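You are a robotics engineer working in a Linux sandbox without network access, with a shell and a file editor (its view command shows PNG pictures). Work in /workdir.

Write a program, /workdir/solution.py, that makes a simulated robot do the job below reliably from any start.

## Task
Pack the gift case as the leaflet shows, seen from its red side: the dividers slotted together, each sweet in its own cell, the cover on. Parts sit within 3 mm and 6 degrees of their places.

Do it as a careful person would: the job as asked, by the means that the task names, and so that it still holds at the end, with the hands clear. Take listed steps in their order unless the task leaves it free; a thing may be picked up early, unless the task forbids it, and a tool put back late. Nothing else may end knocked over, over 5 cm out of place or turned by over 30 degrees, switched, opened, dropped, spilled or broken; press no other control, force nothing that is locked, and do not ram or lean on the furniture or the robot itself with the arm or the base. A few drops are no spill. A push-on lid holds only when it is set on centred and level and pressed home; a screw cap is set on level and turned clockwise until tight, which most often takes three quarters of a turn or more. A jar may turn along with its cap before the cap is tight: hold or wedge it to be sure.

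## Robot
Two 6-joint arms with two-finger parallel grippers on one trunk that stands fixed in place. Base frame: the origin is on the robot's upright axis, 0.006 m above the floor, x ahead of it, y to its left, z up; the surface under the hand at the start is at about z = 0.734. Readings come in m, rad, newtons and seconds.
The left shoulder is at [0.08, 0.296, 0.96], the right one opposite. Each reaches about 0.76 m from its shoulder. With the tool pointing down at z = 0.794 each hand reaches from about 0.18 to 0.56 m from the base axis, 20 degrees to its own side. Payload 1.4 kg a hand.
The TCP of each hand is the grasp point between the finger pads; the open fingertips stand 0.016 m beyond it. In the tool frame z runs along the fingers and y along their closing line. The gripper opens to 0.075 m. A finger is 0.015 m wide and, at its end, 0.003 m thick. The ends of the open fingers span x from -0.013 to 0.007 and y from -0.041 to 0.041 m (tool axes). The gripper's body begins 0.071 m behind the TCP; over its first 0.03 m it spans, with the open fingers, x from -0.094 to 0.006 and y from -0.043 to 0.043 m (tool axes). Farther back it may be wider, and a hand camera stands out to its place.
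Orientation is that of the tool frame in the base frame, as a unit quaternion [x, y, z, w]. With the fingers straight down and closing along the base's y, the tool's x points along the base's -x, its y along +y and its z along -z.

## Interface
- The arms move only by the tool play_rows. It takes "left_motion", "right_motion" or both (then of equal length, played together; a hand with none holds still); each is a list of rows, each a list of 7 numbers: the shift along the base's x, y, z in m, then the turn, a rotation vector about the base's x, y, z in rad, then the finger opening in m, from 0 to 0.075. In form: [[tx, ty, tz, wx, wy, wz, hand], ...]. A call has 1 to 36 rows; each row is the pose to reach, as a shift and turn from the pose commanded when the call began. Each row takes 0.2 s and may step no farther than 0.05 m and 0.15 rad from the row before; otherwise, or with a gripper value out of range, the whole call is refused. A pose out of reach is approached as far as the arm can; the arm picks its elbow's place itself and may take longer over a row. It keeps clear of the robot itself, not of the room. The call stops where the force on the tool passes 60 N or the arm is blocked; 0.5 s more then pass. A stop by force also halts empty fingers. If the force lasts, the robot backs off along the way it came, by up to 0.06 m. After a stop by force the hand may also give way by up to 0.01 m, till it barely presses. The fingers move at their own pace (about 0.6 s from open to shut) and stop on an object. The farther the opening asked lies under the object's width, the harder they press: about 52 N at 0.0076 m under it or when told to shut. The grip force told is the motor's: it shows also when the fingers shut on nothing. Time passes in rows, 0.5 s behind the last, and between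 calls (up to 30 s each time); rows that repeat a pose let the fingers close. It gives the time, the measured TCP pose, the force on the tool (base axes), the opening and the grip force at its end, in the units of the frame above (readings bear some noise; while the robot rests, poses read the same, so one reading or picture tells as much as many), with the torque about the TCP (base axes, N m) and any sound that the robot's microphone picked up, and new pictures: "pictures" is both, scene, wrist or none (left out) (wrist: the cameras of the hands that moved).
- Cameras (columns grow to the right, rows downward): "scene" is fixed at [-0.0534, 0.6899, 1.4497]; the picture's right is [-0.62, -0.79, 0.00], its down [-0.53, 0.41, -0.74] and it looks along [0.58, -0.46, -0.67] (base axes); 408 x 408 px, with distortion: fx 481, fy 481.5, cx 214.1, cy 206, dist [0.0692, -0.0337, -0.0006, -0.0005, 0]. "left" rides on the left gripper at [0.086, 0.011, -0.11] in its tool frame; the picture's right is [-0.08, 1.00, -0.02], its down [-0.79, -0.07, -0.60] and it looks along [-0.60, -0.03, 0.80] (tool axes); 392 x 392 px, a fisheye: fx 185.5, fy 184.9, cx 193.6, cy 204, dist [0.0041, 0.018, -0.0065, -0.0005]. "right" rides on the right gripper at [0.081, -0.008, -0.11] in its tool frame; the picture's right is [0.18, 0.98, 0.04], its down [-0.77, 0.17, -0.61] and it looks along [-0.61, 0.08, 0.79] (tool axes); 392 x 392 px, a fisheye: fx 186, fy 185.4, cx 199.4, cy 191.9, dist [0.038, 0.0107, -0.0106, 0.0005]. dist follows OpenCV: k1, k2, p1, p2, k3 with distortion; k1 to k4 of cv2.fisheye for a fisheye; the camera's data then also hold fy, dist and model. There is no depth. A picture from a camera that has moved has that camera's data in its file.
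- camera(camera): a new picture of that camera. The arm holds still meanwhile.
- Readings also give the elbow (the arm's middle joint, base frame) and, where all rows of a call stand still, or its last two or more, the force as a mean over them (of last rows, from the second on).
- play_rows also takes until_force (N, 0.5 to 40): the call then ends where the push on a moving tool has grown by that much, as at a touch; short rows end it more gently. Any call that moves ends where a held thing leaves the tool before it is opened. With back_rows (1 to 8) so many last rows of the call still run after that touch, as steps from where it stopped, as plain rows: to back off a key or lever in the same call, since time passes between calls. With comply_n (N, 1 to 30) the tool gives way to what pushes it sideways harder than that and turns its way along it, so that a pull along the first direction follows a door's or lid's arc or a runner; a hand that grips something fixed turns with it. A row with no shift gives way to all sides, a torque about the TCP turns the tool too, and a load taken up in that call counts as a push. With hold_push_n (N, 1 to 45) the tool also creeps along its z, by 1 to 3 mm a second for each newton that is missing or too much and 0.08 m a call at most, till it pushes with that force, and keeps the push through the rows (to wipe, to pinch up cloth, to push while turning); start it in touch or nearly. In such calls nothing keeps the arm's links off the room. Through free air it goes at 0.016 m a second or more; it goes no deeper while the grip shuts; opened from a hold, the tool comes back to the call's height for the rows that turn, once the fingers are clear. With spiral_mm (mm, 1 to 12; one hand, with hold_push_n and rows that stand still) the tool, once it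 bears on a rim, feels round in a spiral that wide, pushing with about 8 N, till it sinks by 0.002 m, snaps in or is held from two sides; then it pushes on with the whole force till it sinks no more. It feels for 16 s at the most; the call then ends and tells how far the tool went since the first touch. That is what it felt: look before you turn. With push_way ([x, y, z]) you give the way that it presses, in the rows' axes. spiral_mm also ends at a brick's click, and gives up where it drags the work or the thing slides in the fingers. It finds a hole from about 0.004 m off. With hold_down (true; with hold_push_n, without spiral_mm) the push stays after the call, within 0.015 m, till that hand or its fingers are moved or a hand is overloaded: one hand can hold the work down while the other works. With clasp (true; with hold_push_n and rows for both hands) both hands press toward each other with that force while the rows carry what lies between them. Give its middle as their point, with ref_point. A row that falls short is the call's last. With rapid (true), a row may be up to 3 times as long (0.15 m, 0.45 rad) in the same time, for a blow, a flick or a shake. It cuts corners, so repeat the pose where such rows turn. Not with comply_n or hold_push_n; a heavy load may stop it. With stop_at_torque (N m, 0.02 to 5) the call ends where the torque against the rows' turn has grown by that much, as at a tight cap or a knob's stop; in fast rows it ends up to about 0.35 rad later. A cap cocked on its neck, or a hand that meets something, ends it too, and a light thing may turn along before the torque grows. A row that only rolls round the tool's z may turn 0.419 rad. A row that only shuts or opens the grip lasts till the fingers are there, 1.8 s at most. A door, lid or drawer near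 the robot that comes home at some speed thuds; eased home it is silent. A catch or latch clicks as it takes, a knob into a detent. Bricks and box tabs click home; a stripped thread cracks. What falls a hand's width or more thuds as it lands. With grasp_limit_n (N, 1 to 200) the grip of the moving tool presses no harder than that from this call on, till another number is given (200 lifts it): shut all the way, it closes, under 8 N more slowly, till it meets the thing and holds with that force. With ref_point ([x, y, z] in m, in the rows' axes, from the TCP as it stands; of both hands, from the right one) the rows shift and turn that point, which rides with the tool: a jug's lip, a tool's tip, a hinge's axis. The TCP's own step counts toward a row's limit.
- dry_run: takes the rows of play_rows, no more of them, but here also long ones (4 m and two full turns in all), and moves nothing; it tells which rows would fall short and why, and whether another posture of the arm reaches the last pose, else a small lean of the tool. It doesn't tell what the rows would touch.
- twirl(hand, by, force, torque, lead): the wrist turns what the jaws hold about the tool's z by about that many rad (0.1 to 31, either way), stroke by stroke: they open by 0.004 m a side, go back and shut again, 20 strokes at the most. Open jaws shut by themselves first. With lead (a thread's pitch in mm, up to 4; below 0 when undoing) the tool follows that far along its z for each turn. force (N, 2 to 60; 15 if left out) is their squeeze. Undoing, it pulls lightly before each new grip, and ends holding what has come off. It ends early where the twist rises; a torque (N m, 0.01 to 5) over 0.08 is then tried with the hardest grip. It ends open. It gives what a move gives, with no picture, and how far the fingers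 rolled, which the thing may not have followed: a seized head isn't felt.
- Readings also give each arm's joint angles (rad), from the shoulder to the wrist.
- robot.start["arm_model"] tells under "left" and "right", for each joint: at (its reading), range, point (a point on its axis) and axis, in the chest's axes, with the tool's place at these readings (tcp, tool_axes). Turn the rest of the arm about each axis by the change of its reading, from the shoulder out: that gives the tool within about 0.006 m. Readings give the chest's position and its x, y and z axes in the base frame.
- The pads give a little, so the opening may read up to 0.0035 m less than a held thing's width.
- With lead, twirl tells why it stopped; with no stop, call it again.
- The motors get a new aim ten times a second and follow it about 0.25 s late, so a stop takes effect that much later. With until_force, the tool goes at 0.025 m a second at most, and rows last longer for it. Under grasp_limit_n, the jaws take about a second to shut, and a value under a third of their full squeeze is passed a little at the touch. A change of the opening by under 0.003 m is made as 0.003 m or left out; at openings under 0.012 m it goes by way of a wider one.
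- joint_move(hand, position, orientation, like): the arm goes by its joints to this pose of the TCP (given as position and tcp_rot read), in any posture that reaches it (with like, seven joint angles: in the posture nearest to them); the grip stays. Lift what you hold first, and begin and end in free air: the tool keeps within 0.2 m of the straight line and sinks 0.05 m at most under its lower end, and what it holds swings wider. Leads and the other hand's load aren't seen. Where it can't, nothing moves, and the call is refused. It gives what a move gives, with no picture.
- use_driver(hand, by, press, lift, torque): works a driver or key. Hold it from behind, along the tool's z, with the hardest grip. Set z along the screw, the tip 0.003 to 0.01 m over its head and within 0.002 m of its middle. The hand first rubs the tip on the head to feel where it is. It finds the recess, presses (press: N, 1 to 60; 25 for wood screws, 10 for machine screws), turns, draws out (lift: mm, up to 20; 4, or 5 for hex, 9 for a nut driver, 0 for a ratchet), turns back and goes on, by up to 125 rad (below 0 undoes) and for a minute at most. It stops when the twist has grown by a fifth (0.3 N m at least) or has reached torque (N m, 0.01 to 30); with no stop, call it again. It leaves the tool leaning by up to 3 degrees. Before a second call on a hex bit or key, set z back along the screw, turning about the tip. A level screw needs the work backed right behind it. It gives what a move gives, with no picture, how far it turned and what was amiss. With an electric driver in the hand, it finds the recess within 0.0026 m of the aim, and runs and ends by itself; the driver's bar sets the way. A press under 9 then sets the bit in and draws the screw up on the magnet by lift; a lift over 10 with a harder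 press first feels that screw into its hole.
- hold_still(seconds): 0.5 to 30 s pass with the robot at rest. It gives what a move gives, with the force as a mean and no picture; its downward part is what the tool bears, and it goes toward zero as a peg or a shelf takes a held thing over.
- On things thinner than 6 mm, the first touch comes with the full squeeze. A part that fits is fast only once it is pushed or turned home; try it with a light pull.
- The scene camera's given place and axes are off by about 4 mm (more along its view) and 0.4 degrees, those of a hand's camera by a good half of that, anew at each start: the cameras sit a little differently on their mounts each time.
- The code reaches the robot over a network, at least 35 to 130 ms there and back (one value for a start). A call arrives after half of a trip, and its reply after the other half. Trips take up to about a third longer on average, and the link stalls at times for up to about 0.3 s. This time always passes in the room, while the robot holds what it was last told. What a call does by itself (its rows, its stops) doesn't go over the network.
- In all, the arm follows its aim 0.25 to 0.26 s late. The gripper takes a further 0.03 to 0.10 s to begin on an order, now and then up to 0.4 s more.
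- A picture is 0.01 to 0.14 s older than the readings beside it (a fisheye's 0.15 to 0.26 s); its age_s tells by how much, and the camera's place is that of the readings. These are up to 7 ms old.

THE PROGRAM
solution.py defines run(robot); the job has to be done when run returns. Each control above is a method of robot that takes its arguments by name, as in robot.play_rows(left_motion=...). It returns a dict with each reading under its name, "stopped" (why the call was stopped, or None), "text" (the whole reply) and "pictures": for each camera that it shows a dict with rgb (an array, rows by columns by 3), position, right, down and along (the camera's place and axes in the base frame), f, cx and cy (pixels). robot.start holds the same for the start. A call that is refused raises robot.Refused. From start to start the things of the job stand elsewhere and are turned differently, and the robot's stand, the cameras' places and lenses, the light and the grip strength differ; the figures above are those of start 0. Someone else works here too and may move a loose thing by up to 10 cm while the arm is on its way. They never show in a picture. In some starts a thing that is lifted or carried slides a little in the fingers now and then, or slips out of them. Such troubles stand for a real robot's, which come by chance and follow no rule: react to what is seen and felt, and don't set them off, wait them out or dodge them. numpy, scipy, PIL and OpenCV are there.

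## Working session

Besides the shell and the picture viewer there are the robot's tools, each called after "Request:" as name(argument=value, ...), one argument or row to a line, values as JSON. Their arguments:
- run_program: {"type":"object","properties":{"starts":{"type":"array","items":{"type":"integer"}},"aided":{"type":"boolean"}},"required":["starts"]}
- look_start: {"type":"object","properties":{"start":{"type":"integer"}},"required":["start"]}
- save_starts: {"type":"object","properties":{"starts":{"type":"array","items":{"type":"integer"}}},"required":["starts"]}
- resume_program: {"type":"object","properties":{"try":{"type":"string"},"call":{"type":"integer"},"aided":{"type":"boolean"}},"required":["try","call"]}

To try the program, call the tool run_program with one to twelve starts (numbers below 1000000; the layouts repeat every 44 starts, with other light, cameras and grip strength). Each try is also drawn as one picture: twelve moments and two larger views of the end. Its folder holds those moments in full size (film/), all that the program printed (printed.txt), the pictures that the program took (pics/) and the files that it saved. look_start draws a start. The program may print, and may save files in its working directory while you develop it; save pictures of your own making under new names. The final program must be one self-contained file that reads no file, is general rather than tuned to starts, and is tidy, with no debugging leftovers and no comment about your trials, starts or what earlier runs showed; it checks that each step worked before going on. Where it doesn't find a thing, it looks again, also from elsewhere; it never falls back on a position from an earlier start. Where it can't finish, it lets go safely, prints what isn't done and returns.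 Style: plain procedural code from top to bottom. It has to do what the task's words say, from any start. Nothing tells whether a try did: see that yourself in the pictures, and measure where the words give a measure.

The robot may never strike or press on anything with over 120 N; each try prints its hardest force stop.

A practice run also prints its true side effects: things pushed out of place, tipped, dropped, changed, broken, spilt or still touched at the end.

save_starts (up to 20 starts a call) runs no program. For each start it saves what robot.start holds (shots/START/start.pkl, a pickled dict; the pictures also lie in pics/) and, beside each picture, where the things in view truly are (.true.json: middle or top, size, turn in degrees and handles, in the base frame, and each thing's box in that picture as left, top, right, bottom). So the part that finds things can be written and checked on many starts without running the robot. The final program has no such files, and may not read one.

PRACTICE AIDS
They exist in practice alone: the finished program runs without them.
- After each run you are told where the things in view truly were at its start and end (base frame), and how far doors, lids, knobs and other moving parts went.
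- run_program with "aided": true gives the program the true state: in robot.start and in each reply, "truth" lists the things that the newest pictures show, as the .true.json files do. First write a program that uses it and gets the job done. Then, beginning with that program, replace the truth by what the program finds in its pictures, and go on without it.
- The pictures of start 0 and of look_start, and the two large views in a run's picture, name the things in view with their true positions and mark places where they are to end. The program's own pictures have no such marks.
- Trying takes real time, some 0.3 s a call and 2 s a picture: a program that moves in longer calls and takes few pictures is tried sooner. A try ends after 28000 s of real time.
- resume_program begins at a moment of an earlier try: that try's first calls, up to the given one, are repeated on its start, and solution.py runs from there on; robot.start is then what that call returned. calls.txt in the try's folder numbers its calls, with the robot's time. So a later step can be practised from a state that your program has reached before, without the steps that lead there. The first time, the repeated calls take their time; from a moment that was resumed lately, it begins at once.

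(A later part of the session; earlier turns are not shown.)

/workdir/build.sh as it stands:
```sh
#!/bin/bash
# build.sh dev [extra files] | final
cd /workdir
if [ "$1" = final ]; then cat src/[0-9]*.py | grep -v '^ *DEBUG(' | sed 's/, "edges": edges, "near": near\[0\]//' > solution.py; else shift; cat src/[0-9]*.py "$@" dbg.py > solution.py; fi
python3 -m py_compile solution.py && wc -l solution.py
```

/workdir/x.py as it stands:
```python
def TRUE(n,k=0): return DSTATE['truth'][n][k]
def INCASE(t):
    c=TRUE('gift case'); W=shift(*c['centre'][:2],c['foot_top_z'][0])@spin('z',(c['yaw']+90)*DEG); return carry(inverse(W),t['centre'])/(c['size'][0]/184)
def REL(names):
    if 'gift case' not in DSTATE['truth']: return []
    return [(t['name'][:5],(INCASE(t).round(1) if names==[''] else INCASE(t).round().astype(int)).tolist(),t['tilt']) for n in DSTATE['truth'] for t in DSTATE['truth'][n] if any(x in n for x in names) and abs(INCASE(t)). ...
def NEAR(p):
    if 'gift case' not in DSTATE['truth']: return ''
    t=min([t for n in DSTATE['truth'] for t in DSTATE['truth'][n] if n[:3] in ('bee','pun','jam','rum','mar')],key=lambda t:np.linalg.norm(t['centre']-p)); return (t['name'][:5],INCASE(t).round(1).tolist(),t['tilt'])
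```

Request:
run_program(
  starts=[232,233,234,235,236,237,238,239,240,241,242,243],
  aided=false,
)

```text
start 232: the program ran to its end; ended at 1396 s after 787 calls; force stops 0; side effects: none; picture: runs/060_start232/film.png
truly, at the start (base frame, m): green divider middle [0.322, -0.279, 0.765], turned -122.0 degrees; gold divider middle [0.375, -0.312, 0.765], turned -122.0 degrees; green divider middle [0.349, -0.296, 0.765], turned -122.0 degrees; gold divider middle [0.402, -0.329, 0.765], turned -122.0 degrees; beehive sweet middle [0.485, 0.295, 0.768], turned -38.0 degrees; punch cake middle [0.543, 0.261, 0.766], turned -90.0 degrees; jam biscuit middle [0.428, 0.278, 0.764], turned -28.0 degrees; rum ball middle [0.553, 0.154, 0.767], turned 143.0 degrees; marzipan dome middle [0.466, 0.132, 0.767], turned -11.0 degrees; punch cake middle [0.539, 0.21, 0.766], turned 111.0 degrees; jam biscuit middle [0.41, 0.224, 0.764], turned 83.0 degrees; rum ball middle [0.398, 0.156, 0.767], turned -152.0 degrees; beehive sweet middle [0.465, 0.188, 0.768], turned 84.0 degrees; clear cover middle [0.567, -0.337, 0.773], turned -110.0 degrees; divider rack middle [0.362, -0.304, 0.754], turned -122.0 degrees; gift case middle [0.494, -0.047, 0.762], turned -97.0 degrees
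truly, at the end (base frame, m): green divider middle [0.524, -0.051, 0.764], turned -97.0 degrees; gold divider middle [0.498, -0.018, 0.764], turned 173.0 degrees; green divider middle [0.465, -0.044, 0.764], turned -97.0 degrees; gold divider middle [0.491, -0.076, 0.764], turned 173.0 degrees; beehive sweet middle [0.561, 0.003, 0.769], turned -68.0 degrees; punch cake middle [0.489, -0.106, 0.767], turned -128.0 degrees; jam biscuit middle [0.445, 0.017, 0.765], turned -35.0 degrees; rum ball middle [0.437, -0.041, 0.768], turned 151.0 degrees; marzipan dome middle [0.495, -0.047, 0.768], turned -33.0 degrees; punch cake middle [0.554, -0.055, 0.767], turned 104.0 degrees; jam biscuit middle [0.546, -0.113, 0.765], turned 23.0 degrees; rum ball middle [0.503, 0.012, 0.768], turned -166.0 degrees; beehive sweet middle [0.43, -0.099, 0.769], turned 46.0 degrees; clear cover middle [0.496, -0.048, 0.792], turned -97.0 degrees; divider rack middle [0.361, -0.304, 0.754], turned -122.0 degrees; sweets tray middle [0.48, 0.206, 0.752], turned -94.0 degrees

start 233: the program ran to its end; ended at 1189 s after 712 calls; force stops 0; side effects: none; picture: runs/060_start233/film.png
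truly, at the start (base frame, m): green divider middle [0.348, -0.204, 0.753], turned -81.0 degrees; gold divider middle [0.411, -0.195, 0.753], turned -81.0 degrees; green divider middle [0.38, -0.2, 0.753], turned -81.0 degrees; gold divider middle [0.442, -0.19, 0.753], turned -81.0 degrees; beehive sweet middle [0.359, 0.371, 0.756], turned -24.0 degrees; punch cake middle [0.506, 0.266, 0.754], turned -22.0 degrees; jam biscuit middle [0.352, 0.425, 0.752], turned 172.0 degrees; rum ball middle [0.504, 0.371, 0.755], turned -128.0 degrees; marzipan dome middle [0.485, 0.429, 0.755], turned -153.0 degrees; punch cake middle [0.433, 0.264, 0.754], turned 72.0 degrees; jam biscuit middle [0.365, 0.281, 0.752], turned 166.0 degrees; rum ball middle [0.439, 0.407, 0.755], turned 94.0 degrees; beehive sweet middle [0.427, 0.336, 0.756], turned -115.0 degrees; clear cover middle [0.61, -0.142, 0.761], turned -79.0 degrees; divider rack middle [0.395, -0.197, 0.742], turned -81.0 degrees; gift case middle [0.505, 0.074, 0.75], turned -87.0 degrees
truly, at the end (base frame, m): green divider middle [0.534, 0.076, 0.752], turned -87.0 degrees; gold divider middle [0.503, 0.104, 0.752], turned 5.0 degrees; green divider middle [0.475, 0.072, 0.752], turned -87.0 degrees; gold divider middle [0.507, 0.044, 0.752], turned -176.0 degrees; beehive sweet middle [0.441, 0.012, 0.757], turned -74.0 degrees; punch cake middle [0.564, 0.089, 0.755], turned -33.0 degrees; jam biscuit middle [0.444, 0.13, 0.753], turned 150.0 degrees; rum ball middle [0.502, 0.132, 0.756], turned -136.0 degrees; marzipan dome middle [0.504, 0.074, 0.756], turned -169.0 degrees; punch cake middle [0.508, 0.015, 0.755], turned 34.0 degrees; jam biscuit middle [0.567, 0.018, 0.753], turned 143.0 degrees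; rum ball middle [0.446, 0.071, 0.756], turned 78.0 degrees; beehive sweet middle [0.56, 0.136, 0.757], turned -160.0 degrees; clear cover middle [0.565, -0.038, 0.779], turned -85.0 degrees; sweets tray middle [0.43, 0.355, 0.74], turned -93.0 degrees; divider rack middle [0.398, -0.197, 0.742], turned -80.0 degrees
Stopped: the cover could not be found, reached or seated. Not done: cover.

start 234: the program ran to its end; ended at 1236 s after 724 calls; force stops 0; side effects: none; picture: runs/060_start234/film.png
truly, at the start (base frame, m): green divider middle [0.373, -0.288, 0.755], turned -64.0 degrees; gold divider middle [0.424, -0.263, 0.755], turned -64.0 degrees; green divider middle [0.398, -0.276, 0.755], turned -64.0 degrees; gold divider middle [0.45, -0.251, 0.755], turned -64.0 degrees; beehive sweet middle [0.385, 0.176, 0.758], turned 53.0 degrees; punch cake middle [0.486, 0.116, 0.757], turned 41.0 degrees; jam biscuit middle [0.379, 0.251, 0.755], turned -178.0 degrees; rum ball middle [0.525, 0.174, 0.758], turned -179.0 degrees; marzipan dome middle [0.428, 0.108, 0.757], turned -107.0 degrees; punch cake middle [0.492, 0.276, 0.757], turned 96.0 degrees; jam biscuit middle [0.357, 0.136, 0.755], turned -66.0 degrees; rum ball middle [0.442, 0.24, 0.758], turned -67.0 degrees; beehive sweet middle [0.425, 0.198, 0.758], turned -52.0 degrees; clear cover middle [0.625, -0.249, 0.762], turned -106.0 degrees; sweets tray middle [0.435, 0.185, 0.744], turned -90.0 degrees; gift case middle [0.512, -0.038, 0.753], turned -88.0 degrees
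truly, at the end (base frame, m): green divider middle [0.539, -0.038, 0.754], turned 92.0 degrees; gold divider middle [0.512, -0.012, 0.754], turned 2.0 degrees; green divider middle [0.486, -0.039, 0.754], turned 92.0 degrees; gold divider middle [0.513, -0.065, 0.754], turned 1.0 degrees; beehive sweet middle [0.462, -0.093, 0.759], turned 31.0 degrees; punch cake middle [0.566, -0.036, 0.757], turned 41.0 degrees; jam biscuit middle [0.458, 0.013, 0.755], turned 144.0 degrees; rum ball middle [0.512, 0.014, 0.758], turned 152.0 degrees; marzipan dome middle [0.512, -0.039, 0.758], turned -107.0 degrees; punch cake middle [0.515, -0.092, 0.757], turned 59.0 degrees; jam biscuit middle [0.566, -0.09, 0.755], turned -74.0 degrees; rum ball middle [0.46, -0.041, 0.758], turned -95.0 degrees; beehive sweet middle [0.564, 0.016, 0.759], turned -112.0 degrees; clear cover middle [0.513, -0.04, 0.78], turned -88.0 degrees; divider rack middle [0.409, -0.271, 0.745], turned -64.0 degrees; sweets tray middle [0.435, 0.185, 0.744], turned -90.0 degrees

start 235: the program ran to its end; ended at 1454 s after 823 calls; force stops 0; side effects: none; picture: runs/060_start235/film.png
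truly, at the start (base frame, m): green divider middle [0.363, -0.273, 0.762], turned -88.0 degrees; gold divider middle [0.424, -0.271, 0.762], turned -88.0 degrees; green divider middle [0.394, -0.272, 0.762], turned -88.0 degrees; gold divider middle [0.455, -0.27, 0.762], turned -88.0 degrees; beehive sweet middle [0.43, 0.308, 0.765], turned -108.0 degrees; punch cake middle [0.347, 0.308, 0.763], turned -161.0 degrees; jam biscuit middle [0.484, 0.208, 0.761], turned -138.0 degrees; rum ball middle [0.501, 0.264, 0.764], turned -82.0 degrees; marzipan dome middle [0.355, 0.196, 0.764], turned -114.0 degrees; punch cake middle [0.421, 0.189, 0.763], turned 148.0 degrees; jam biscuit middle [0.341, 0.248, 0.761], turned 158.0 degrees; rum ball middle [0.489, 0.343, 0.764], turned 18.0 degrees; beehive sweet middle [0.405, 0.249, 0.765], turned 20.0 degrees; clear cover middle [0.63, -0.309, 0.769], turned -81.0 degrees; divider rack middle [0.409, -0.271, 0.751], turned -88.0 degrees; sweets tray middle [0.425, 0.255, 0.749], turned -85.0 degrees
truly, at the end (base frame, m): green divider middle [0.562, -0.013, 0.761], turned 87.0 degrees; gold divider middle [0.535, 0.018, 0.761], turned 176.0 degrees; green divider middle [0.504, -0.009, 0.761], turned -93.0 degrees; gold divider middle [0.532, -0.04, 0.761], turned 176.0 degrees; beehive sweet middle [0.594, 0.043, 0.766], turned -138.0 degrees; punch cake middle [0.531, -0.068, 0.764], turned 116.0 degrees; jam biscuit middle [0.481, 0.049, 0.762], turned -132.0 degrees; rum ball middle [0.536, 0.046, 0.765], turned -119.0 degrees; marzipan dome middle [0.534, -0.011, 0.765], turned -136.0 degrees; punch cake middle [0.592, -0.014, 0.764], turned 87.0 degrees; jam biscuit middle [0.588, -0.072, 0.762], turned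 90.0 degrees; rum ball middle [0.475, -0.007, 0.765], turned -35.0 degrees; beehive sweet middle [0.472, -0.065, 0.766], turned -18.0 degrees; clear cover middle [0.534, -0.011, 0.789], turned -93.0 degrees; divider rack middle [0.409, -0.271, 0.751], turned -88.0 degrees; sweets tray middle [0.425, 0.255, 0.749], turned -85.0 degrees

start 236: the program ran to its end; ended at 91 s after 32 calls; force stops 0; side effects: none; picture: runs/060_start236/film.png
truly, at the start (base frame, m): green divider middle [0.301, -0.204, 0.75], turned -96.0 degrees; gold divider middle [0.361, -0.21, 0.75], turned -96.0 degrees; green divider middle [0.331, -0.207, 0.75], turned -96.0 degrees; gold divider middle [0.39, -0.212, 0.75], turned -96.0 degrees; beehive sweet middle [0.42, 0.403, 0.753], turned 17.0 degrees; punch cake middle [0.435, 0.283, 0.751], turned 60.0 degrees; jam biscuit middle [0.366, 0.408, 0.749], turned 9.0 degrees; rum ball middle [0.359, 0.264, 0.752], turned 25.0 degrees; marzipan dome middle [0.507, 0.241, 0.752], turned 111.0 degrees; punch cake middle [0.363, 0.346, 0.751], turned 147.0 degrees; jam biscuit middle [0.425, 0.342, 0.749], turned 96.0 degrees; rum ball middle [0.483, 0.376, 0.752], turned -142.0 degrees; beehive sweet middle [0.489, 0.32, 0.753], turned 28.0 degrees; clear cover middle [0.628, -0.275, 0.758], turned -79.0 degrees; sweets tray middle [0.431, 0.326, 0.738], turned -88.0 degrees; divider rack middle [0.346, -0.208, 0.74], turned -96.0 degrees
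truly, at the end (base frame, m): green divider middle [0.301, -0.204, 0.75], turned -96.0 degrees; gold divider middle [0.361, -0.21, 0.75], turned -96.0 degrees; green divider middle [0.331, -0.207, 0.75], turned -96.0 degrees; gold divider middle [0.39, -0.212, 0.75], turned -96.0 degrees; punch cake middle [0.435, 0.283, 0.751], turned 60.0 degrees; rum ball middle [0.359, 0.264, 0.752], turned 25.0 degrees; marzipan dome middle [0.507, 0.241, 0.752], turned 111.0 degrees; punch cake middle [0.363, 0.346, 0.751], turned 147.0 degrees; clear cover middle [0.628, -0.275, 0.758], turned -79.0 degrees; sweets tray middle [0.431, 0.326, 0.738], turned -88.0 degrees; divider rack middle [0.346, -0.208, 0.74], turned -96.0 degrees
Stopped: a divider or its place is out of reach. Not done: green divider, green divider, gold divider, gold divider, back row of sweets, middle row of sweets, front row of sweets, last check of the packing, cover.

start 237: the program ran to its end; ended at 1404 s after 847 calls; force stops 0; side effects: none; picture: runs/060_start237/film.png
truly, at the start (base frame, m): green divider middle [0.245, -0.178, 0.746], turned -96.0 degrees; gold divider middle [0.301, -0.184, 0.746], turned -96.0 degrees; green divider middle [0.273, -0.181, 0.746], turned -96.0 degrees; gold divider middle [0.328, -0.187, 0.746], turned -96.0 degrees; beehive sweet middle [0.467, 0.269, 0.749], turned -122.0 degrees; punch cake middle [0.414, 0.18, 0.748], turned 109.0 degrees; jam biscuit middle [0.523, 0.172, 0.746], turned 149.0 degrees; rum ball middle [0.417, 0.312, 0.749], turned 74.0 degrees; marzipan dome middle [0.47, 0.139, 0.748], turned -60.0 degrees; punch cake middle [0.39, 0.258, 0.748], turned -7.0 degrees; jam biscuit middle [0.442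, 0.232, 0.746], turned -57.0 degrees; rum ball middle [0.522, 0.244, 0.749], turned -165.0 degrees; beehive sweet middle [0.349, 0.194, 0.749], turned 66.0 degrees; clear cover middle [0.474, -0.371, 0.753], turned 155.0 degrees; sweets tray middle [0.457, 0.225, 0.735], turned -122.0 degrees; divider rack middle [0.287, -0.182, 0.737], turned -96.0 degrees
truly, at the end (base frame, m): green divider middle [0.493, -0.055, 0.745], turned 87.0 degrees; gold divider middle [0.468, -0.027, 0.745], turned 177.0 degrees; green divider middle [0.441, -0.052, 0.745], turned -93.0 degrees; gold divider middle [0.465, -0.079, 0.745], turned 176.0 degrees; beehive sweet middle [0.412, -0.102, 0.75], turned 171.0 degrees; punch cake middle [0.52, -0.057, 0.748], turned 93.0 degrees; jam biscuit middle [0.517, -0.108, 0.747], turned 124.0 degrees; rum ball middle [0.47, -0.001, 0.749], turned 22.0 degrees; marzipan dome middle [0.468, -0.053, 0.749], turned -93.0 degrees; punch cake middle [0.465, -0.106, 0.748], turned -53.0 degrees; jam biscuit middle [0.419, 0.002, 0.747], turned -94.0 degrees; rum ball middle [0.416, -0.051, 0.749], turned 149.0 degrees; beehive sweet middle [0.523, -0.004, 0.75], turned 51.0 degrees; clear cover middle [0.467, -0.053, 0.771], turned 176.0 degrees; divider rack middle [0.287, -0.182, 0.737], turned -96.0 degrees; sweets tray middle [0.457, 0.225, 0.735], turned -122.0 degrees

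start 238: the program ran to its end; ended at 1635 s after 949 calls; force stops 0; side effects: none; picture: runs/060_start238/film.png
truly, at the start (base frame, m): green divider middle [0.43, -0.235, 0.745], turned -114.0 degrees; gold divider middle [0.481, -0.258, 0.745], turned -114.0 degrees; green divider middle [0.456, -0.246, 0.745], turned -114.0 degrees; gold divider middle [0.507, -0.269, 0.745], turned -114.0 degrees; beehive sweet middle [0.616, 0.28, 0.749], turned 79.0 degrees; punch cake middle [0.599, 0.144, 0.747], turned 120.0 degrees; jam biscuit middle [0.62, 0.234, 0.745], turned 127.0 degrees; rum ball middle [0.503, 0.319, 0.748], turned 11.0 degrees; marzipan dome middle [0.552, 0.187, 0.748], turned 53.0 degrees; punch cake middle [0.508, 0.228, 0.747], turned 63.0 degrees; jam biscuit middle [0.483, 0.155, 0.745], turned -121.0 degrees; rum ball middle [0.553, 0.291, 0.748], turned -125.0 degrees; beehive sweet middle [0.549, 0.246, 0.749], turned 157.0 degrees; clear cover middle [0.695, -0.411, 0.752], turned 76.0 degrees; divider rack middle [0.468, -0.252, 0.736], turned -114.0 degrees; sweets tray middle [0.558, 0.232, 0.735], turned -99.0 degrees
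truly, at the end (base frame, m): green divider middle [0.624, -0.024, 0.744], turned 86.0 degrees; gold divider middle [0.6, 0.005, 0.744], turned 175.0 degrees; green divider middle [0.572, -0.019, 0.744], turned -95.0 degrees; gold divider middle [0.596, -0.047, 0.744], turned 175.0 degrees; beehive sweet middle [0.656, 0.026, 0.749], turned 79.0 degrees; punch cake middle [0.594, -0.073, 0.748], turned 105.0 degrees; jam biscuit middle [0.55, 0.035, 0.746], turned 83.0 degrees; rum ball middle [0.603, 0.029, 0.749], turned -34.0 degrees; marzipan dome middle [0.599, -0.021, 0.748], turned 31.0 degrees; punch cake middle [0.65, -0.026, 0.748], turned 47.0 degrees; jam biscuit middle [0.647, -0.078, 0.746], turned -151.0 degrees; rum ball middle [0.546, -0.017, 0.749], turned -170.0 degrees; beehive sweet middle [0.542, -0.068, 0.749], turned 83.0 degrees; clear cover middle [0.598, -0.022, 0.77], turned 86.0 degrees; divider rack middle [0.466, -0.251, 0.736], turned -115.0 degrees

start 239: the program ran to its end; ended at 491 s after 196 calls; force stops 0; side effects: none; picture: runs/060_start239/film.png
truly, at the start (base frame, m): green divider middle [0.343, -0.287, 0.766], turned -119.0 degrees; gold divider middle [0.398, -0.318, 0.766], turned -119.0 degrees; green divider middle [0.371, -0.302, 0.766], turned -119.0 degrees; gold divider middle [0.426, -0.333, 0.766], turned -119.0 degrees; beehive sweet middle [0.542, 0.154, 0.769], turned -74.0 degrees; punch cake middle [0.57, 0.261, 0.767], turned 129.0 degrees; jam biscuit middle [0.419, 0.327, 0.765], turned 53.0 degrees; rum ball middle [0.554, 0.307, 0.768], turned 139.0 degrees; marzipan dome middle [0.475, 0.25, 0.768], turned 39.0 degrees; punch cake middle [0.412, 0.259, 0.767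], turned 23.0 degrees; jam biscuit middle [0.443, 0.162, 0.765], turned 113.0 degrees; rum ball middle [0.491, 0.338, 0.768], turned -111.0 degrees; beehive sweet middle [0.492, 0.151, 0.769], turned 38.0 degrees; clear cover middle [0.637, -0.335, 0.774], turned -118.0 degrees; divider rack middle [0.385, -0.31, 0.755], turned -119.0 degrees; gift case middle [0.516, -0.046, 0.763], turned -86.0 degrees
truly, at the end (base frame, m): green divider middle [0.544, -0.045, 0.765], turned 94.0 degrees; gold divider middle [0.398, -0.318, 0.766], turned -119.0 degrees; green divider middle [0.468, -0.05, 0.756], turned -106.0 degrees; gold divider middle [0.426, -0.333, 0.766], turned -119.0 degrees; beehive sweet middle [0.542, 0.154, 0.769], turned -74.0 degrees; punch cake middle [0.57, 0.261, 0.767], turned 129.0 degrees; jam biscuit middle [0.419, 0.327, 0.765], turned 53.0 degrees; rum ball middle [0.554, 0.307, 0.768], turned 139.0 degrees; marzipan dome middle [0.475, 0.25, 0.768], turned 39.0 degrees; punch cake middle [0.412, 0.259, 0.767], turned 23.0 degrees; jam biscuit middle [0.443, 0.162, 0.765], turned 113.0 degrees; rum ball middle [0.491, 0.338, 0.768], turned -111.0 degrees; beehive sweet middle [0.492, 0.151, 0.769], turned 38.0 degrees; clear cover middle [0.637, -0.335, 0.774], turned -118.0 degrees; divider rack middle [0.385, -0.31, 0.755], turned -119.0 degrees; sweets tray middle [0.494, 0.244, 0.753], turned -91.0 degrees
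Stopped: a divider could not be found, taken or slotted in. Not done: green divider, gold divider, gold divider, back row of sweets, middle row of sweets, front row of sweets, last check of the packing, cover.

start 240: the program ran to its end; ended at 1111 s after 613 calls; force stops 0; side effects: none; picture: runs/060_start240/film.png
truly, at the start (base frame, m): green divider middle [0.353, -0.296, 0.745], turned -89.0 degrees; gold divider middle [0.409, -0.296, 0.745], turned -89.0 degrees; green divider middle [0.381, -0.296, 0.745], turned -89.0 degrees; gold divider middle [0.437, -0.295, 0.745], turned -89.0 degrees; beehive sweet middle [0.554, 0.279, 0.749], turned -80.0 degrees; punch cake middle [0.497, 0.173, 0.747], turned 172.0 degrees; jam biscuit middle [0.402, 0.307, 0.745], turned -15.0 degrees; rum ball middle [0.546, 0.204, 0.748], turned 143.0 degrees; marzipan dome middle [0.456, 0.315, 0.748], turned 38.0 degrees; punch cake middle [0.452, 0.236, 0.747], turned -47.0 degrees; jam biscuit middle [0.395, 0.198, 0.745], turned 105.0 degrees; rum ball middle [0.391, 0.246, 0.748], turned -149.0 degrees; beehive sweet middle [0.45, 0.166, 0.749], turned -13.0 degrees; clear cover middle [0.553, -0.323, 0.752], turned -92.0 degrees; divider rack middle [0.395, -0.296, 0.736], turned -89.0 degrees; sweets tray middle [0.467, 0.241, 0.735], turned -99.0 degrees
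truly, at the end (base frame, m): green divider middle [0.493, -0.061, 0.744], turned -90.0 degrees; gold divider middle [0.466, -0.035, 0.744], turned -180.0 degrees; green divider middle [0.44, -0.062, 0.744], turned -90.0 degrees; gold divider middle [0.466, -0.088, 0.744], turned -179.0 degrees; beehive sweet middle [0.414, -0.113, 0.749], turned -119.0 degrees; punch cake middle [0.52, -0.062, 0.748], turned 144.0 degrees; jam biscuit middle [0.414, -0.01, 0.746], turned -60.0 degrees; rum ball middle [0.415, -0.062, 0.749], turned 113.0 degrees; marzipan dome middle [0.466, -0.061, 0.748], turned -7.0 degrees; punch cake middle [0.468, -0.113, 0.748], turned -85.0 degrees; jam biscuit middle [0.52, -0.113, 0.746], turned 97.0 degrees; rum ball middle [0.466, -0.008, 0.749], turned 174.0 degrees; beehive sweet middle [0.52, -0.01, 0.749], turned -34.0 degrees; clear cover middle [0.466, -0.063, 0.77], turned -90.0 degrees; divider rack middle [0.394, -0.296, 0.736], turned -90.0 degrees; sweets tray middle [0.467, 0.241, 0.735], turned -99.0 degrees

start 241: the program ran to its end; ended at 1331 s after 731 calls; force stops 0; side effects: none; picture: runs/060_start241/film.png
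truly, at the start (base frame, m): green divider middle [0.329, -0.286, 0.766], turned -84.0 degrees; gold divider middle [0.393, -0.279, 0.766], turned -84.0 degrees; green divider middle [0.361, -0.283, 0.766], turned -84.0 degrees; gold divider middle [0.425, -0.275, 0.766], turned -84.0 degrees; beehive sweet middle [0.419, 0.187, 0.768], turned -148.0 degrees; punch cake middle [0.468, 0.263, 0.767], turned -16.0 degrees; jam biscuit middle [0.412, 0.253, 0.765], turned -116.0 degrees; rum ball middle [0.488, 0.314, 0.768], turned -87.0 degrees; marzipan dome middle [0.363, 0.299, 0.767], turned -127.0 degrees; punch cake middle [0.34, 0.222, 0.767], turned 39.0 degrees; jam biscuit middle [0.349, 0.159, 0.765], turned 104.0 degrees; rum ball middle [0.463, 0.158, 0.768], turned -111.0 degrees; beehive sweet middle [0.413, 0.307, 0.768], turned -80.0 degrees; clear cover middle [0.592, -0.333, 0.774], turned -94.0 degrees; divider rack middle [0.377, -0.281, 0.755], turned -84.0 degrees; gift case middle [0.51, -0.027, 0.763], turned -90.0 degrees
truly, at the end (base frame, m): green divider middle [0.541, -0.028, 0.765], turned 91.0 degrees; gold divider middle [0.511, 0.002, 0.764], turned -179.0 degrees; green divider middle [0.481, -0.028, 0.765], turned -89.0 degrees; gold divider middle [0.512, -0.059, 0.764], turned 180.0 degrees; beehive sweet middle [0.571, 0.032, 0.77], turned -134.0 degrees; punch cake middle [0.512, -0.089, 0.768], turned -60.0 degrees; jam biscuit middle [0.451, 0.032, 0.766], turned -108.0 degrees; rum ball middle [0.451, -0.028, 0.769], turned -140.0 degrees; marzipan dome middle [0.511, -0.028, 0.769], turned -164.0 degrees; punch cake middle [0.572, -0.028, 0.768], turned -20.0 degrees; jam biscuit middle [0.57, -0.088, 0.766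], turned 74.0 degrees; rum ball middle [0.51, 0.032, 0.769], turned -141.0 degrees; beehive sweet middle [0.452, -0.089, 0.77], turned -132.0 degrees; clear cover middle [0.511, -0.029, 0.794], turned -90.0 degrees; divider rack middle [0.377, -0.281, 0.755], turned -84.0 degrees; sweets tray middle [0.416, 0.245, 0.752], turned -91.0 degrees

start 242: the program ran to its end; ended at 1493 s after 842 calls; force stops 0; side effects: none; picture: runs/060_start242/film.png
truly, at the start (base frame, m): green divider middle [0.366, -0.257, 0.75], turned -80.0 degrees; gold divider middle [0.428, -0.246, 0.749], turned -80.0 degrees; green divider middle [0.397, -0.252, 0.75], turned -80.0 degrees; gold divider middle [0.459, -0.24, 0.749], turned -80.0 degrees; beehive sweet middle [0.483, 0.26, 0.753], turned 103.0 degrees; punch cake middle [0.38, 0.218, 0.751], turned -64.0 degrees; jam biscuit middle [0.491, 0.324, 0.749], turned -37.0 degrees; rum ball middle [0.546, 0.271, 0.752], turned -122.0 degrees; marzipan dome middle [0.447, 0.218, 0.752], turned 60.0 degrees; punch cake middle [0.41, 0.314, 0.751], turned 133.0 degrees; jam biscuit middle [0.517, 0.209, 0.749], turned -32.0 degrees; rum ball middle [0.561, 0.341, 0.752], turned -161.0 degrees; beehive sweet middle [0.454, 0.365, 0.753], turned 94.0 degrees; clear cover middle [0.636, -0.308, 0.757], turned -105.0 degrees; sweets tray middle [0.479, 0.28, 0.737], turned -108.0 degrees; gift case middle [0.52, 0.001, 0.747], turned -90.0 degrees
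truly, at the end (base frame, m): green divider middle [0.551, 0.0, 0.748], turned 90.0 degrees; gold divider middle [0.521, 0.029, 0.748], turned 180.0 degrees; green divider middle [0.492, 0.0, 0.748], turned -90.0 degrees; gold divider middle [0.522, -0.03, 0.748], turned 180.0 degrees; beehive sweet middle [0.464, -0.058, 0.754], turned 60.0 degrees; punch cake middle [0.58, -0.001, 0.752], turned -126.0 degrees; jam biscuit middle [0.463, 0.059, 0.75], turned -45.0 degrees; rum ball middle [0.522, 0.058, 0.753], turned -122.0 degrees; marzipan dome middle [0.521, 0.0, 0.753], turned 31.0 degrees; punch cake middle [0.521, -0.058, 0.752], turned 89.0 degrees; jam biscuit middle [0.58, -0.059, 0.75], turned -69.0 degrees; rum ball middle [0.462, 0.0, 0.753], turned -160.0 degrees; beehive sweet middle [0.579, 0.058, 0.754], turned 49.0 degrees; clear cover middle [0.521, 0.0, 0.777], turned -90.0 degrees; divider rack middle [0.412, -0.249, 0.739], turned -80.0 degrees; sweets tray middle [0.479, 0.28, 0.737], turned -108.0 degrees

start 243: the program ran to its end; ended at 1392 s after 763 calls; force stops 0; side effects: none; picture: runs/060_start243/film.png
truly, at the start (base frame, m): green divider middle [0.349, -0.279, 0.754], turned -102.0 degrees; gold divider middle [0.405, -0.291, 0.754], turned -102.0 degrees; green divider middle [0.377, -0.285, 0.754], turned -102.0 degrees; gold divider middle [0.434, -0.297, 0.754], turned -102.0 degrees; beehive sweet middle [0.426, 0.185, 0.757], turned 141.0 degrees; punch cake middle [0.562, 0.189, 0.756], turned 30.0 degrees; jam biscuit middle [0.491, 0.192, 0.754], turned 51.0 degrees; rum ball middle [0.572, 0.127, 0.757], turned 51.0 degrees; marzipan dome middle [0.493, 0.136, 0.756], turned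 163.0 degrees; punch cake middle [0.493, 0.238, 0.756], turned -73.0 degrees; jam biscuit middle [0.563, 0.239, 0.754], turned -99.0 degrees; rum ball middle [0.429, 0.122, 0.757], turned -87.0 degrees; beehive sweet middle [0.427, 0.239, 0.757], turned -10.0 degrees; clear cover middle [0.644, -0.334, 0.761], turned -78.0 degrees; divider rack middle [0.391, -0.288, 0.744], turned -102.0 degrees; gift case middle [0.566, -0.071, 0.751], turned -94.0 degrees
truly, at the end (base frame, m): green divider middle [0.592, -0.074, 0.753], turned 86.0 degrees; gold divider middle [0.567, -0.045, 0.753], turned 176.0 degrees; green divider middle [0.539, -0.07, 0.753], turned 86.0 degrees; gold divider middle [0.563, -0.099, 0.753], turned 176.0 degrees; beehive sweet middle [0.623, -0.022, 0.758], turned 110.0 degrees; punch cake middle [0.563, -0.125, 0.756], turned 10.0 degrees; jam biscuit middle [0.616, -0.129, 0.754], turned -2.0 degrees; rum ball middle [0.513, -0.067, 0.757], turned 30.0 degrees; marzipan dome middle [0.565, -0.071, 0.757], turned 142.0 degrees; punch cake middle [0.62, -0.075, 0.756], turned -96.0 degrees; jam biscuit middle [0.517, -0.016, 0.754], turned -137.0 degrees; rum ball middle [0.569, -0.018, 0.757], turned -93.0 degrees; beehive sweet middle [0.507, -0.121, 0.758], turned -40.0 degrees; clear cover middle [0.566, -0.073, 0.779], turned -94.0 degrees; divider rack middle [0.39, -0.288, 0.744], turned -102.0 degrees; sweets tray middle [0.505, 0.188, 0.743], turned -93.0 degrees
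```

View /workdir/runs/060_start233/film.png

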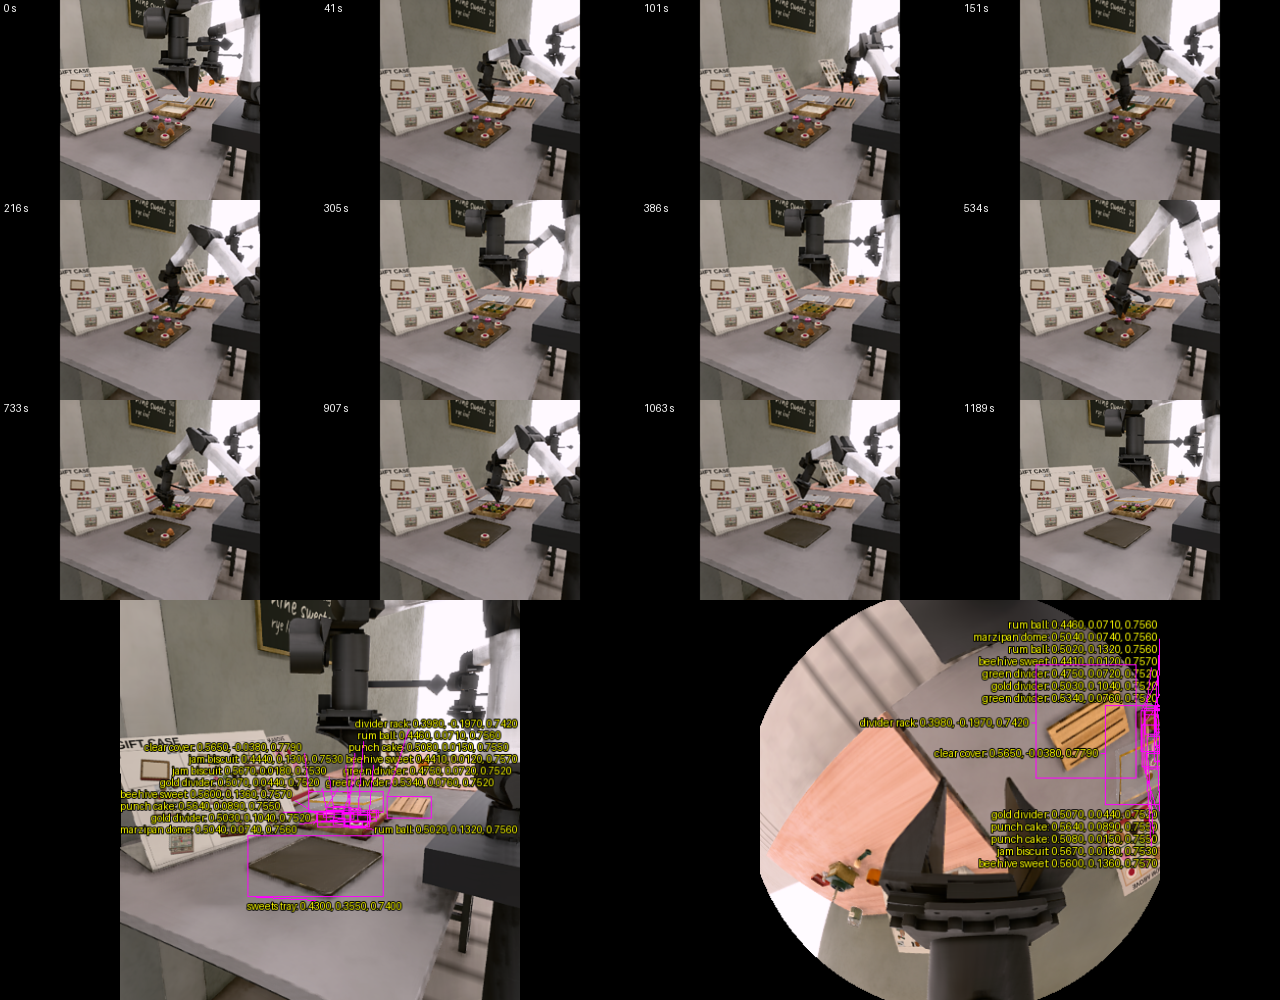

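```bash
cd /workdir && ls runs/060_start233/pics/*.png | sed 's/.*\///;s/.png//' | sort -n | tail -48 | tr '\n' ' '; echo; cat mont.py; ls runs/060_start236/pics/*.png | sed 's/.*\///;s/.png//' | tr '\n' ' '; echo;  ls runs/060_start239/pics/*.png | sed 's/.*\///;s/.png//' | tr '\n' ' '; cat runs/060_start236/pics/004*.json | head -c 900
```

```text
613_left 615_left 618_left 622_left 634_left 637_left 655_left 657_left 659_left 661_left 664_right 666_right 671_left 673_left 675_left 677_left 679_left 681_left 683_left 685_left 687_left 689_left 691_left 693_left 695_left 697_left 699_left 702_left 704_left 706_left 709_right 711_right 713_right 715_right 717_right 719_right 742_left 745_right 747_right 749_right 751_right 753_right 755_right 757_right 759_right 761_right 764_right 766_right 
import sys, cv2, numpy as np
def mont(ims, cols, out, scale=1.0, labels=None):
    ims=[cv2.resize(i,None,fx=scale,fy=scale,interpolation=cv2.INTER_CUBIC if scale>1 else cv2.INTER_AREA) for i in ims]
    h=max(i.shape[0] for i in ims); w=max(i.shape[1] for i in ims)
    rows=(len(ims)+cols-1)//cols
    M=np.zeros((rows*h,cols*w,3),np.uint8)
    for k,i in enumerate(ims):
        if i.ndim==2: i=cv2.cvtColor(i,cv2.COLOR_GRAY2BGR)
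        r,c=divmod(k,cols); M[r*h:r*h+i.shape[0],c*w:c*w+i.shape[1]]=i
        if labels: cv2.putText(M,str(labels[k]),(c*w+3,r*h+15),0,0.5,(0,255,255),1)
    cv2.imwrite(out,M)
if __name__=='__main__':
    out=sys.argv[1]; cols=int(sys.argv[2]); sc=float(sys.argv[3]); fs=sys.argv[4:]
    mont([cv2.imread(f) for f in fs],cols,out,sc,[f.replace('shots/','').replace('/pics/','/')[-24:] for f in fs])
000_left 000_right 000_scene 005_left 008_left 011_right 013_right 016_right 018_left 022_left 025_left 028_left 034_right 036_right 039_right 041_right 
000_left 000_right 000_scene 005_left 008_left 011_right 013_right 016_right 018_left 022_left 025_left 028_left 034_right 036_right 039_right 041_right 044_right 046_right 049_right 054_right 060_right 078_right 081_right 083_right 086_right 088_right 090_right 095_right 101_right 118_right 123_left 125_left 142_right 144_right 146_right 155_right 160_left 162_left 174_right 176_right 178_right 187_right 189_right 191_right 194_right 196_right 198_right 200_right 203_right 205_right 207_right 209_right 211_right 214_right 216_right 218_right 220_right 222_right 225_right 227_right 229_right 231_right 233_right cat: 'runs/060_start236/pics/004*.json': No such file or directory
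```

```bash
cd /workdir && P=runs/060_start233/pics; python3 mont.py v/a.png 4 0.9 $P/{711_right,719_right,742_left,745_right,747_right,749_right,751_right,766_right}.png; P=runs/060_start239/pics; python3 mont.py v/b.png 5 0.8 $P/{101_right,118_right,123_left,125_left,142_right,144_right,146_right,155_right,160_left,162_left,174_right,176_right,178_right,187_right,189_right}.png; P=runs/060_start236/pics; python3 mont.py v/c.png 5 0.8 $P/{005_left,008_left,011_right,013_right,016_right,018_left,022_left,025_left,028_left,034_right,036_right,039_right,041_right}.png
```

```text
(no output)
```

View /workdir/v/a.png

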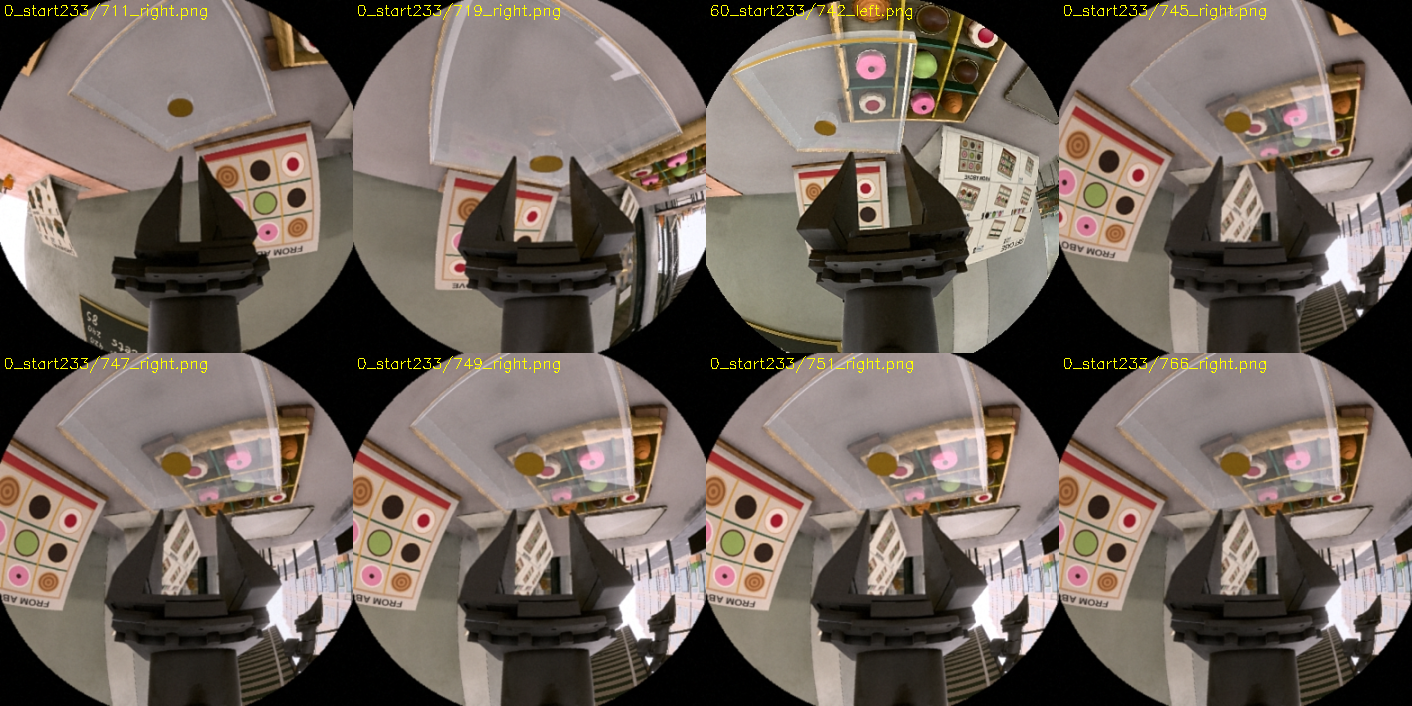

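View /workdir/v/b.png

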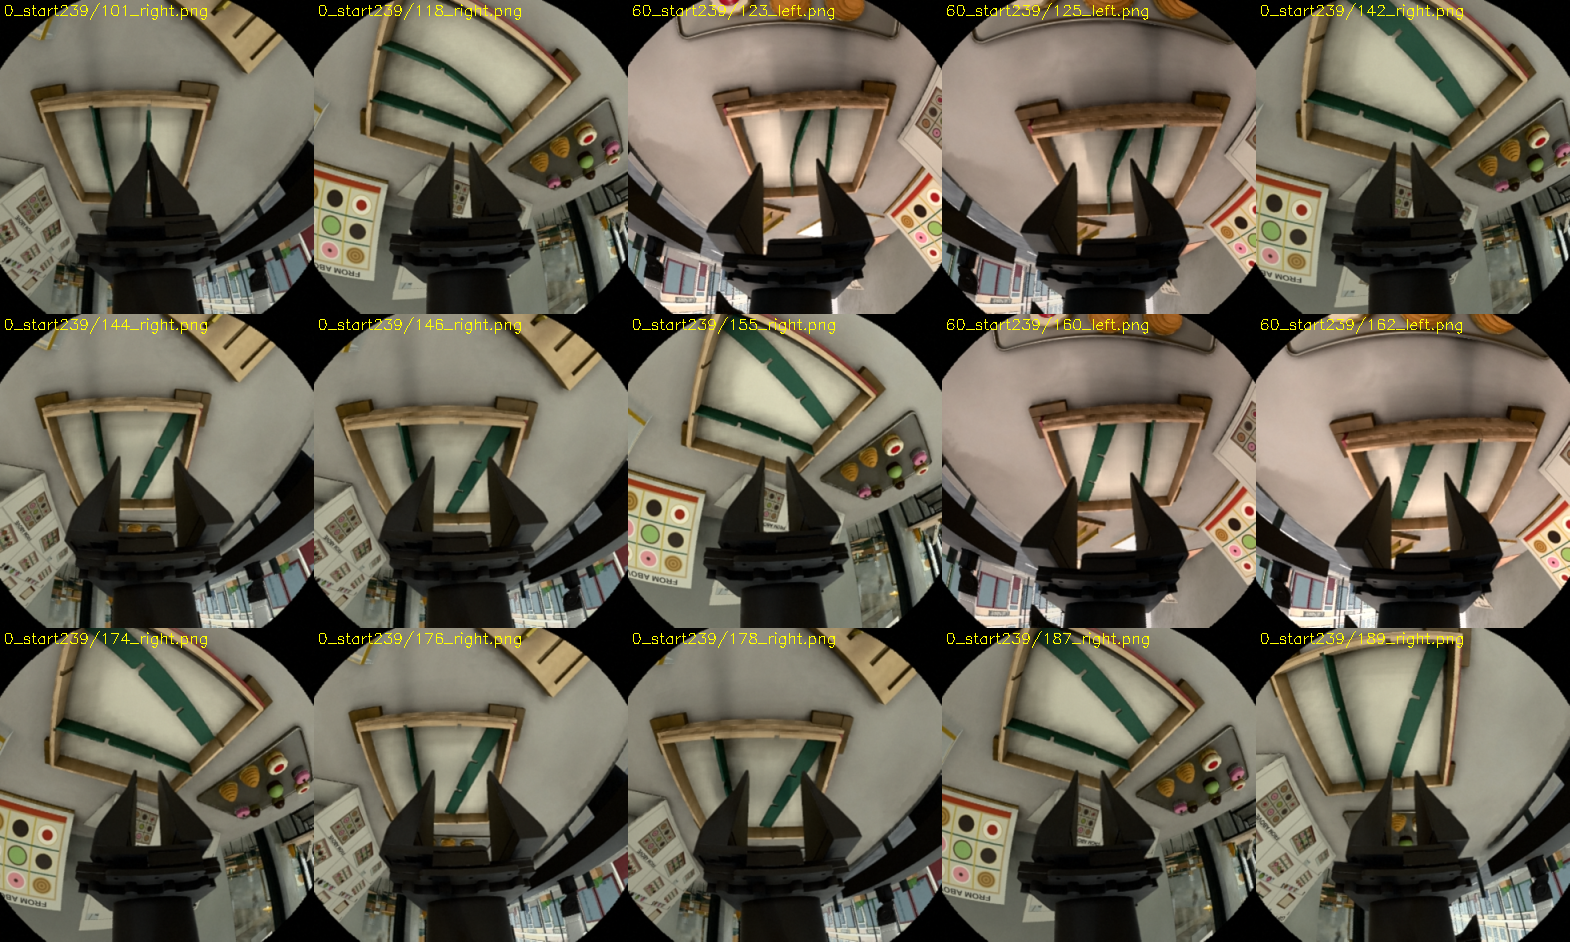

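View /workdir/v/c.png

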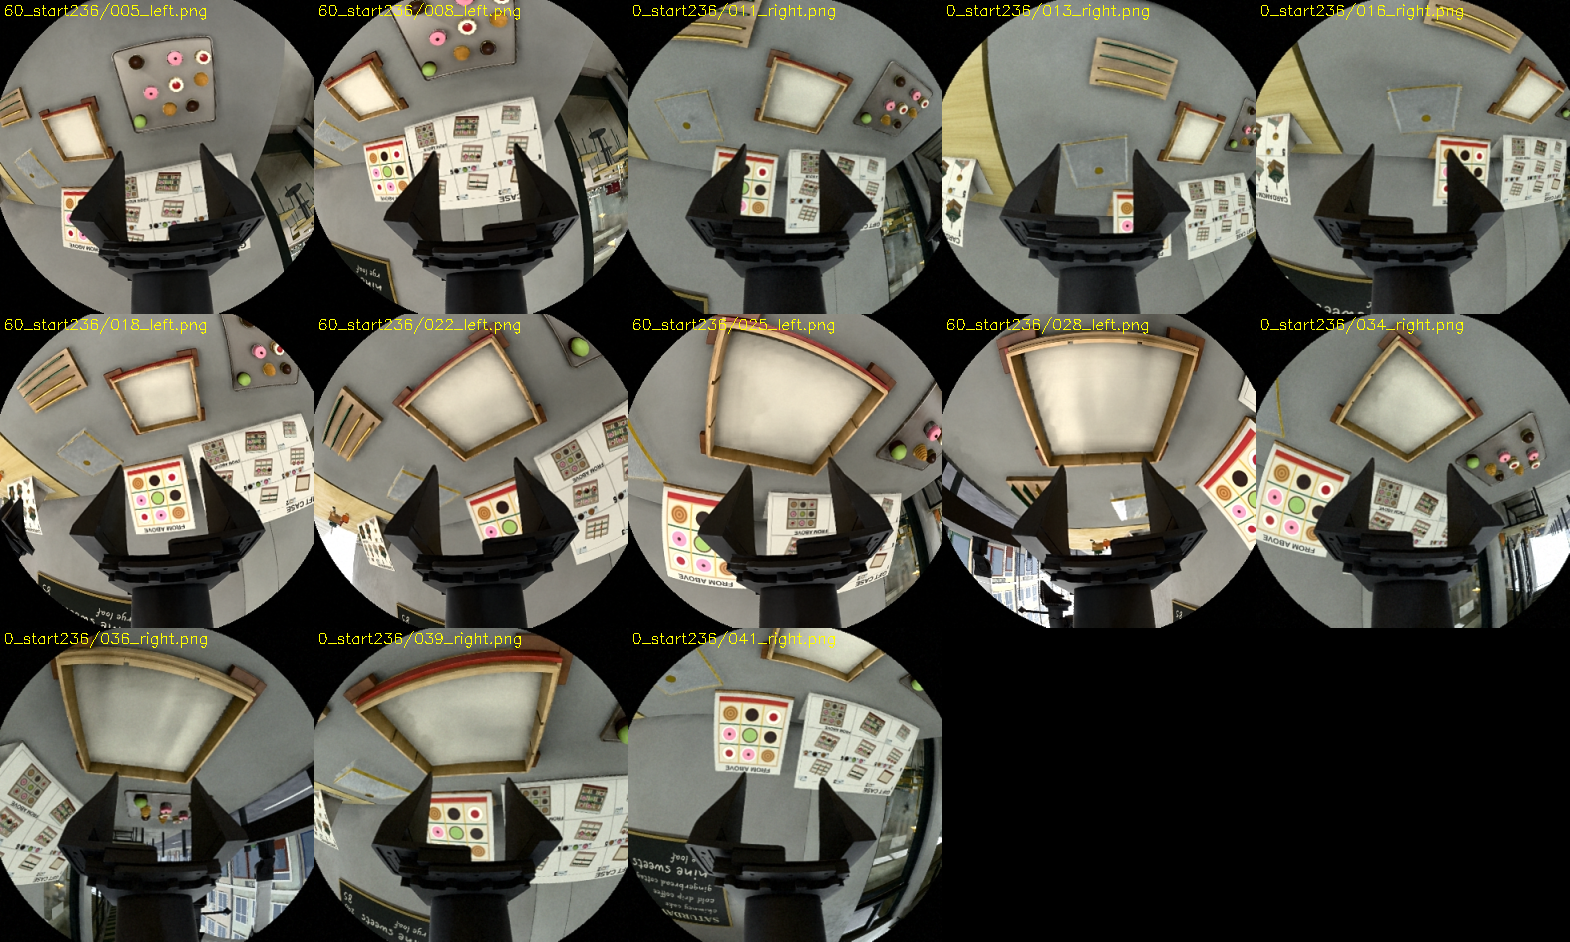

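```bash
cd /workdir && ./build.sh dev x.py
```

```text
1962 solution.py
```

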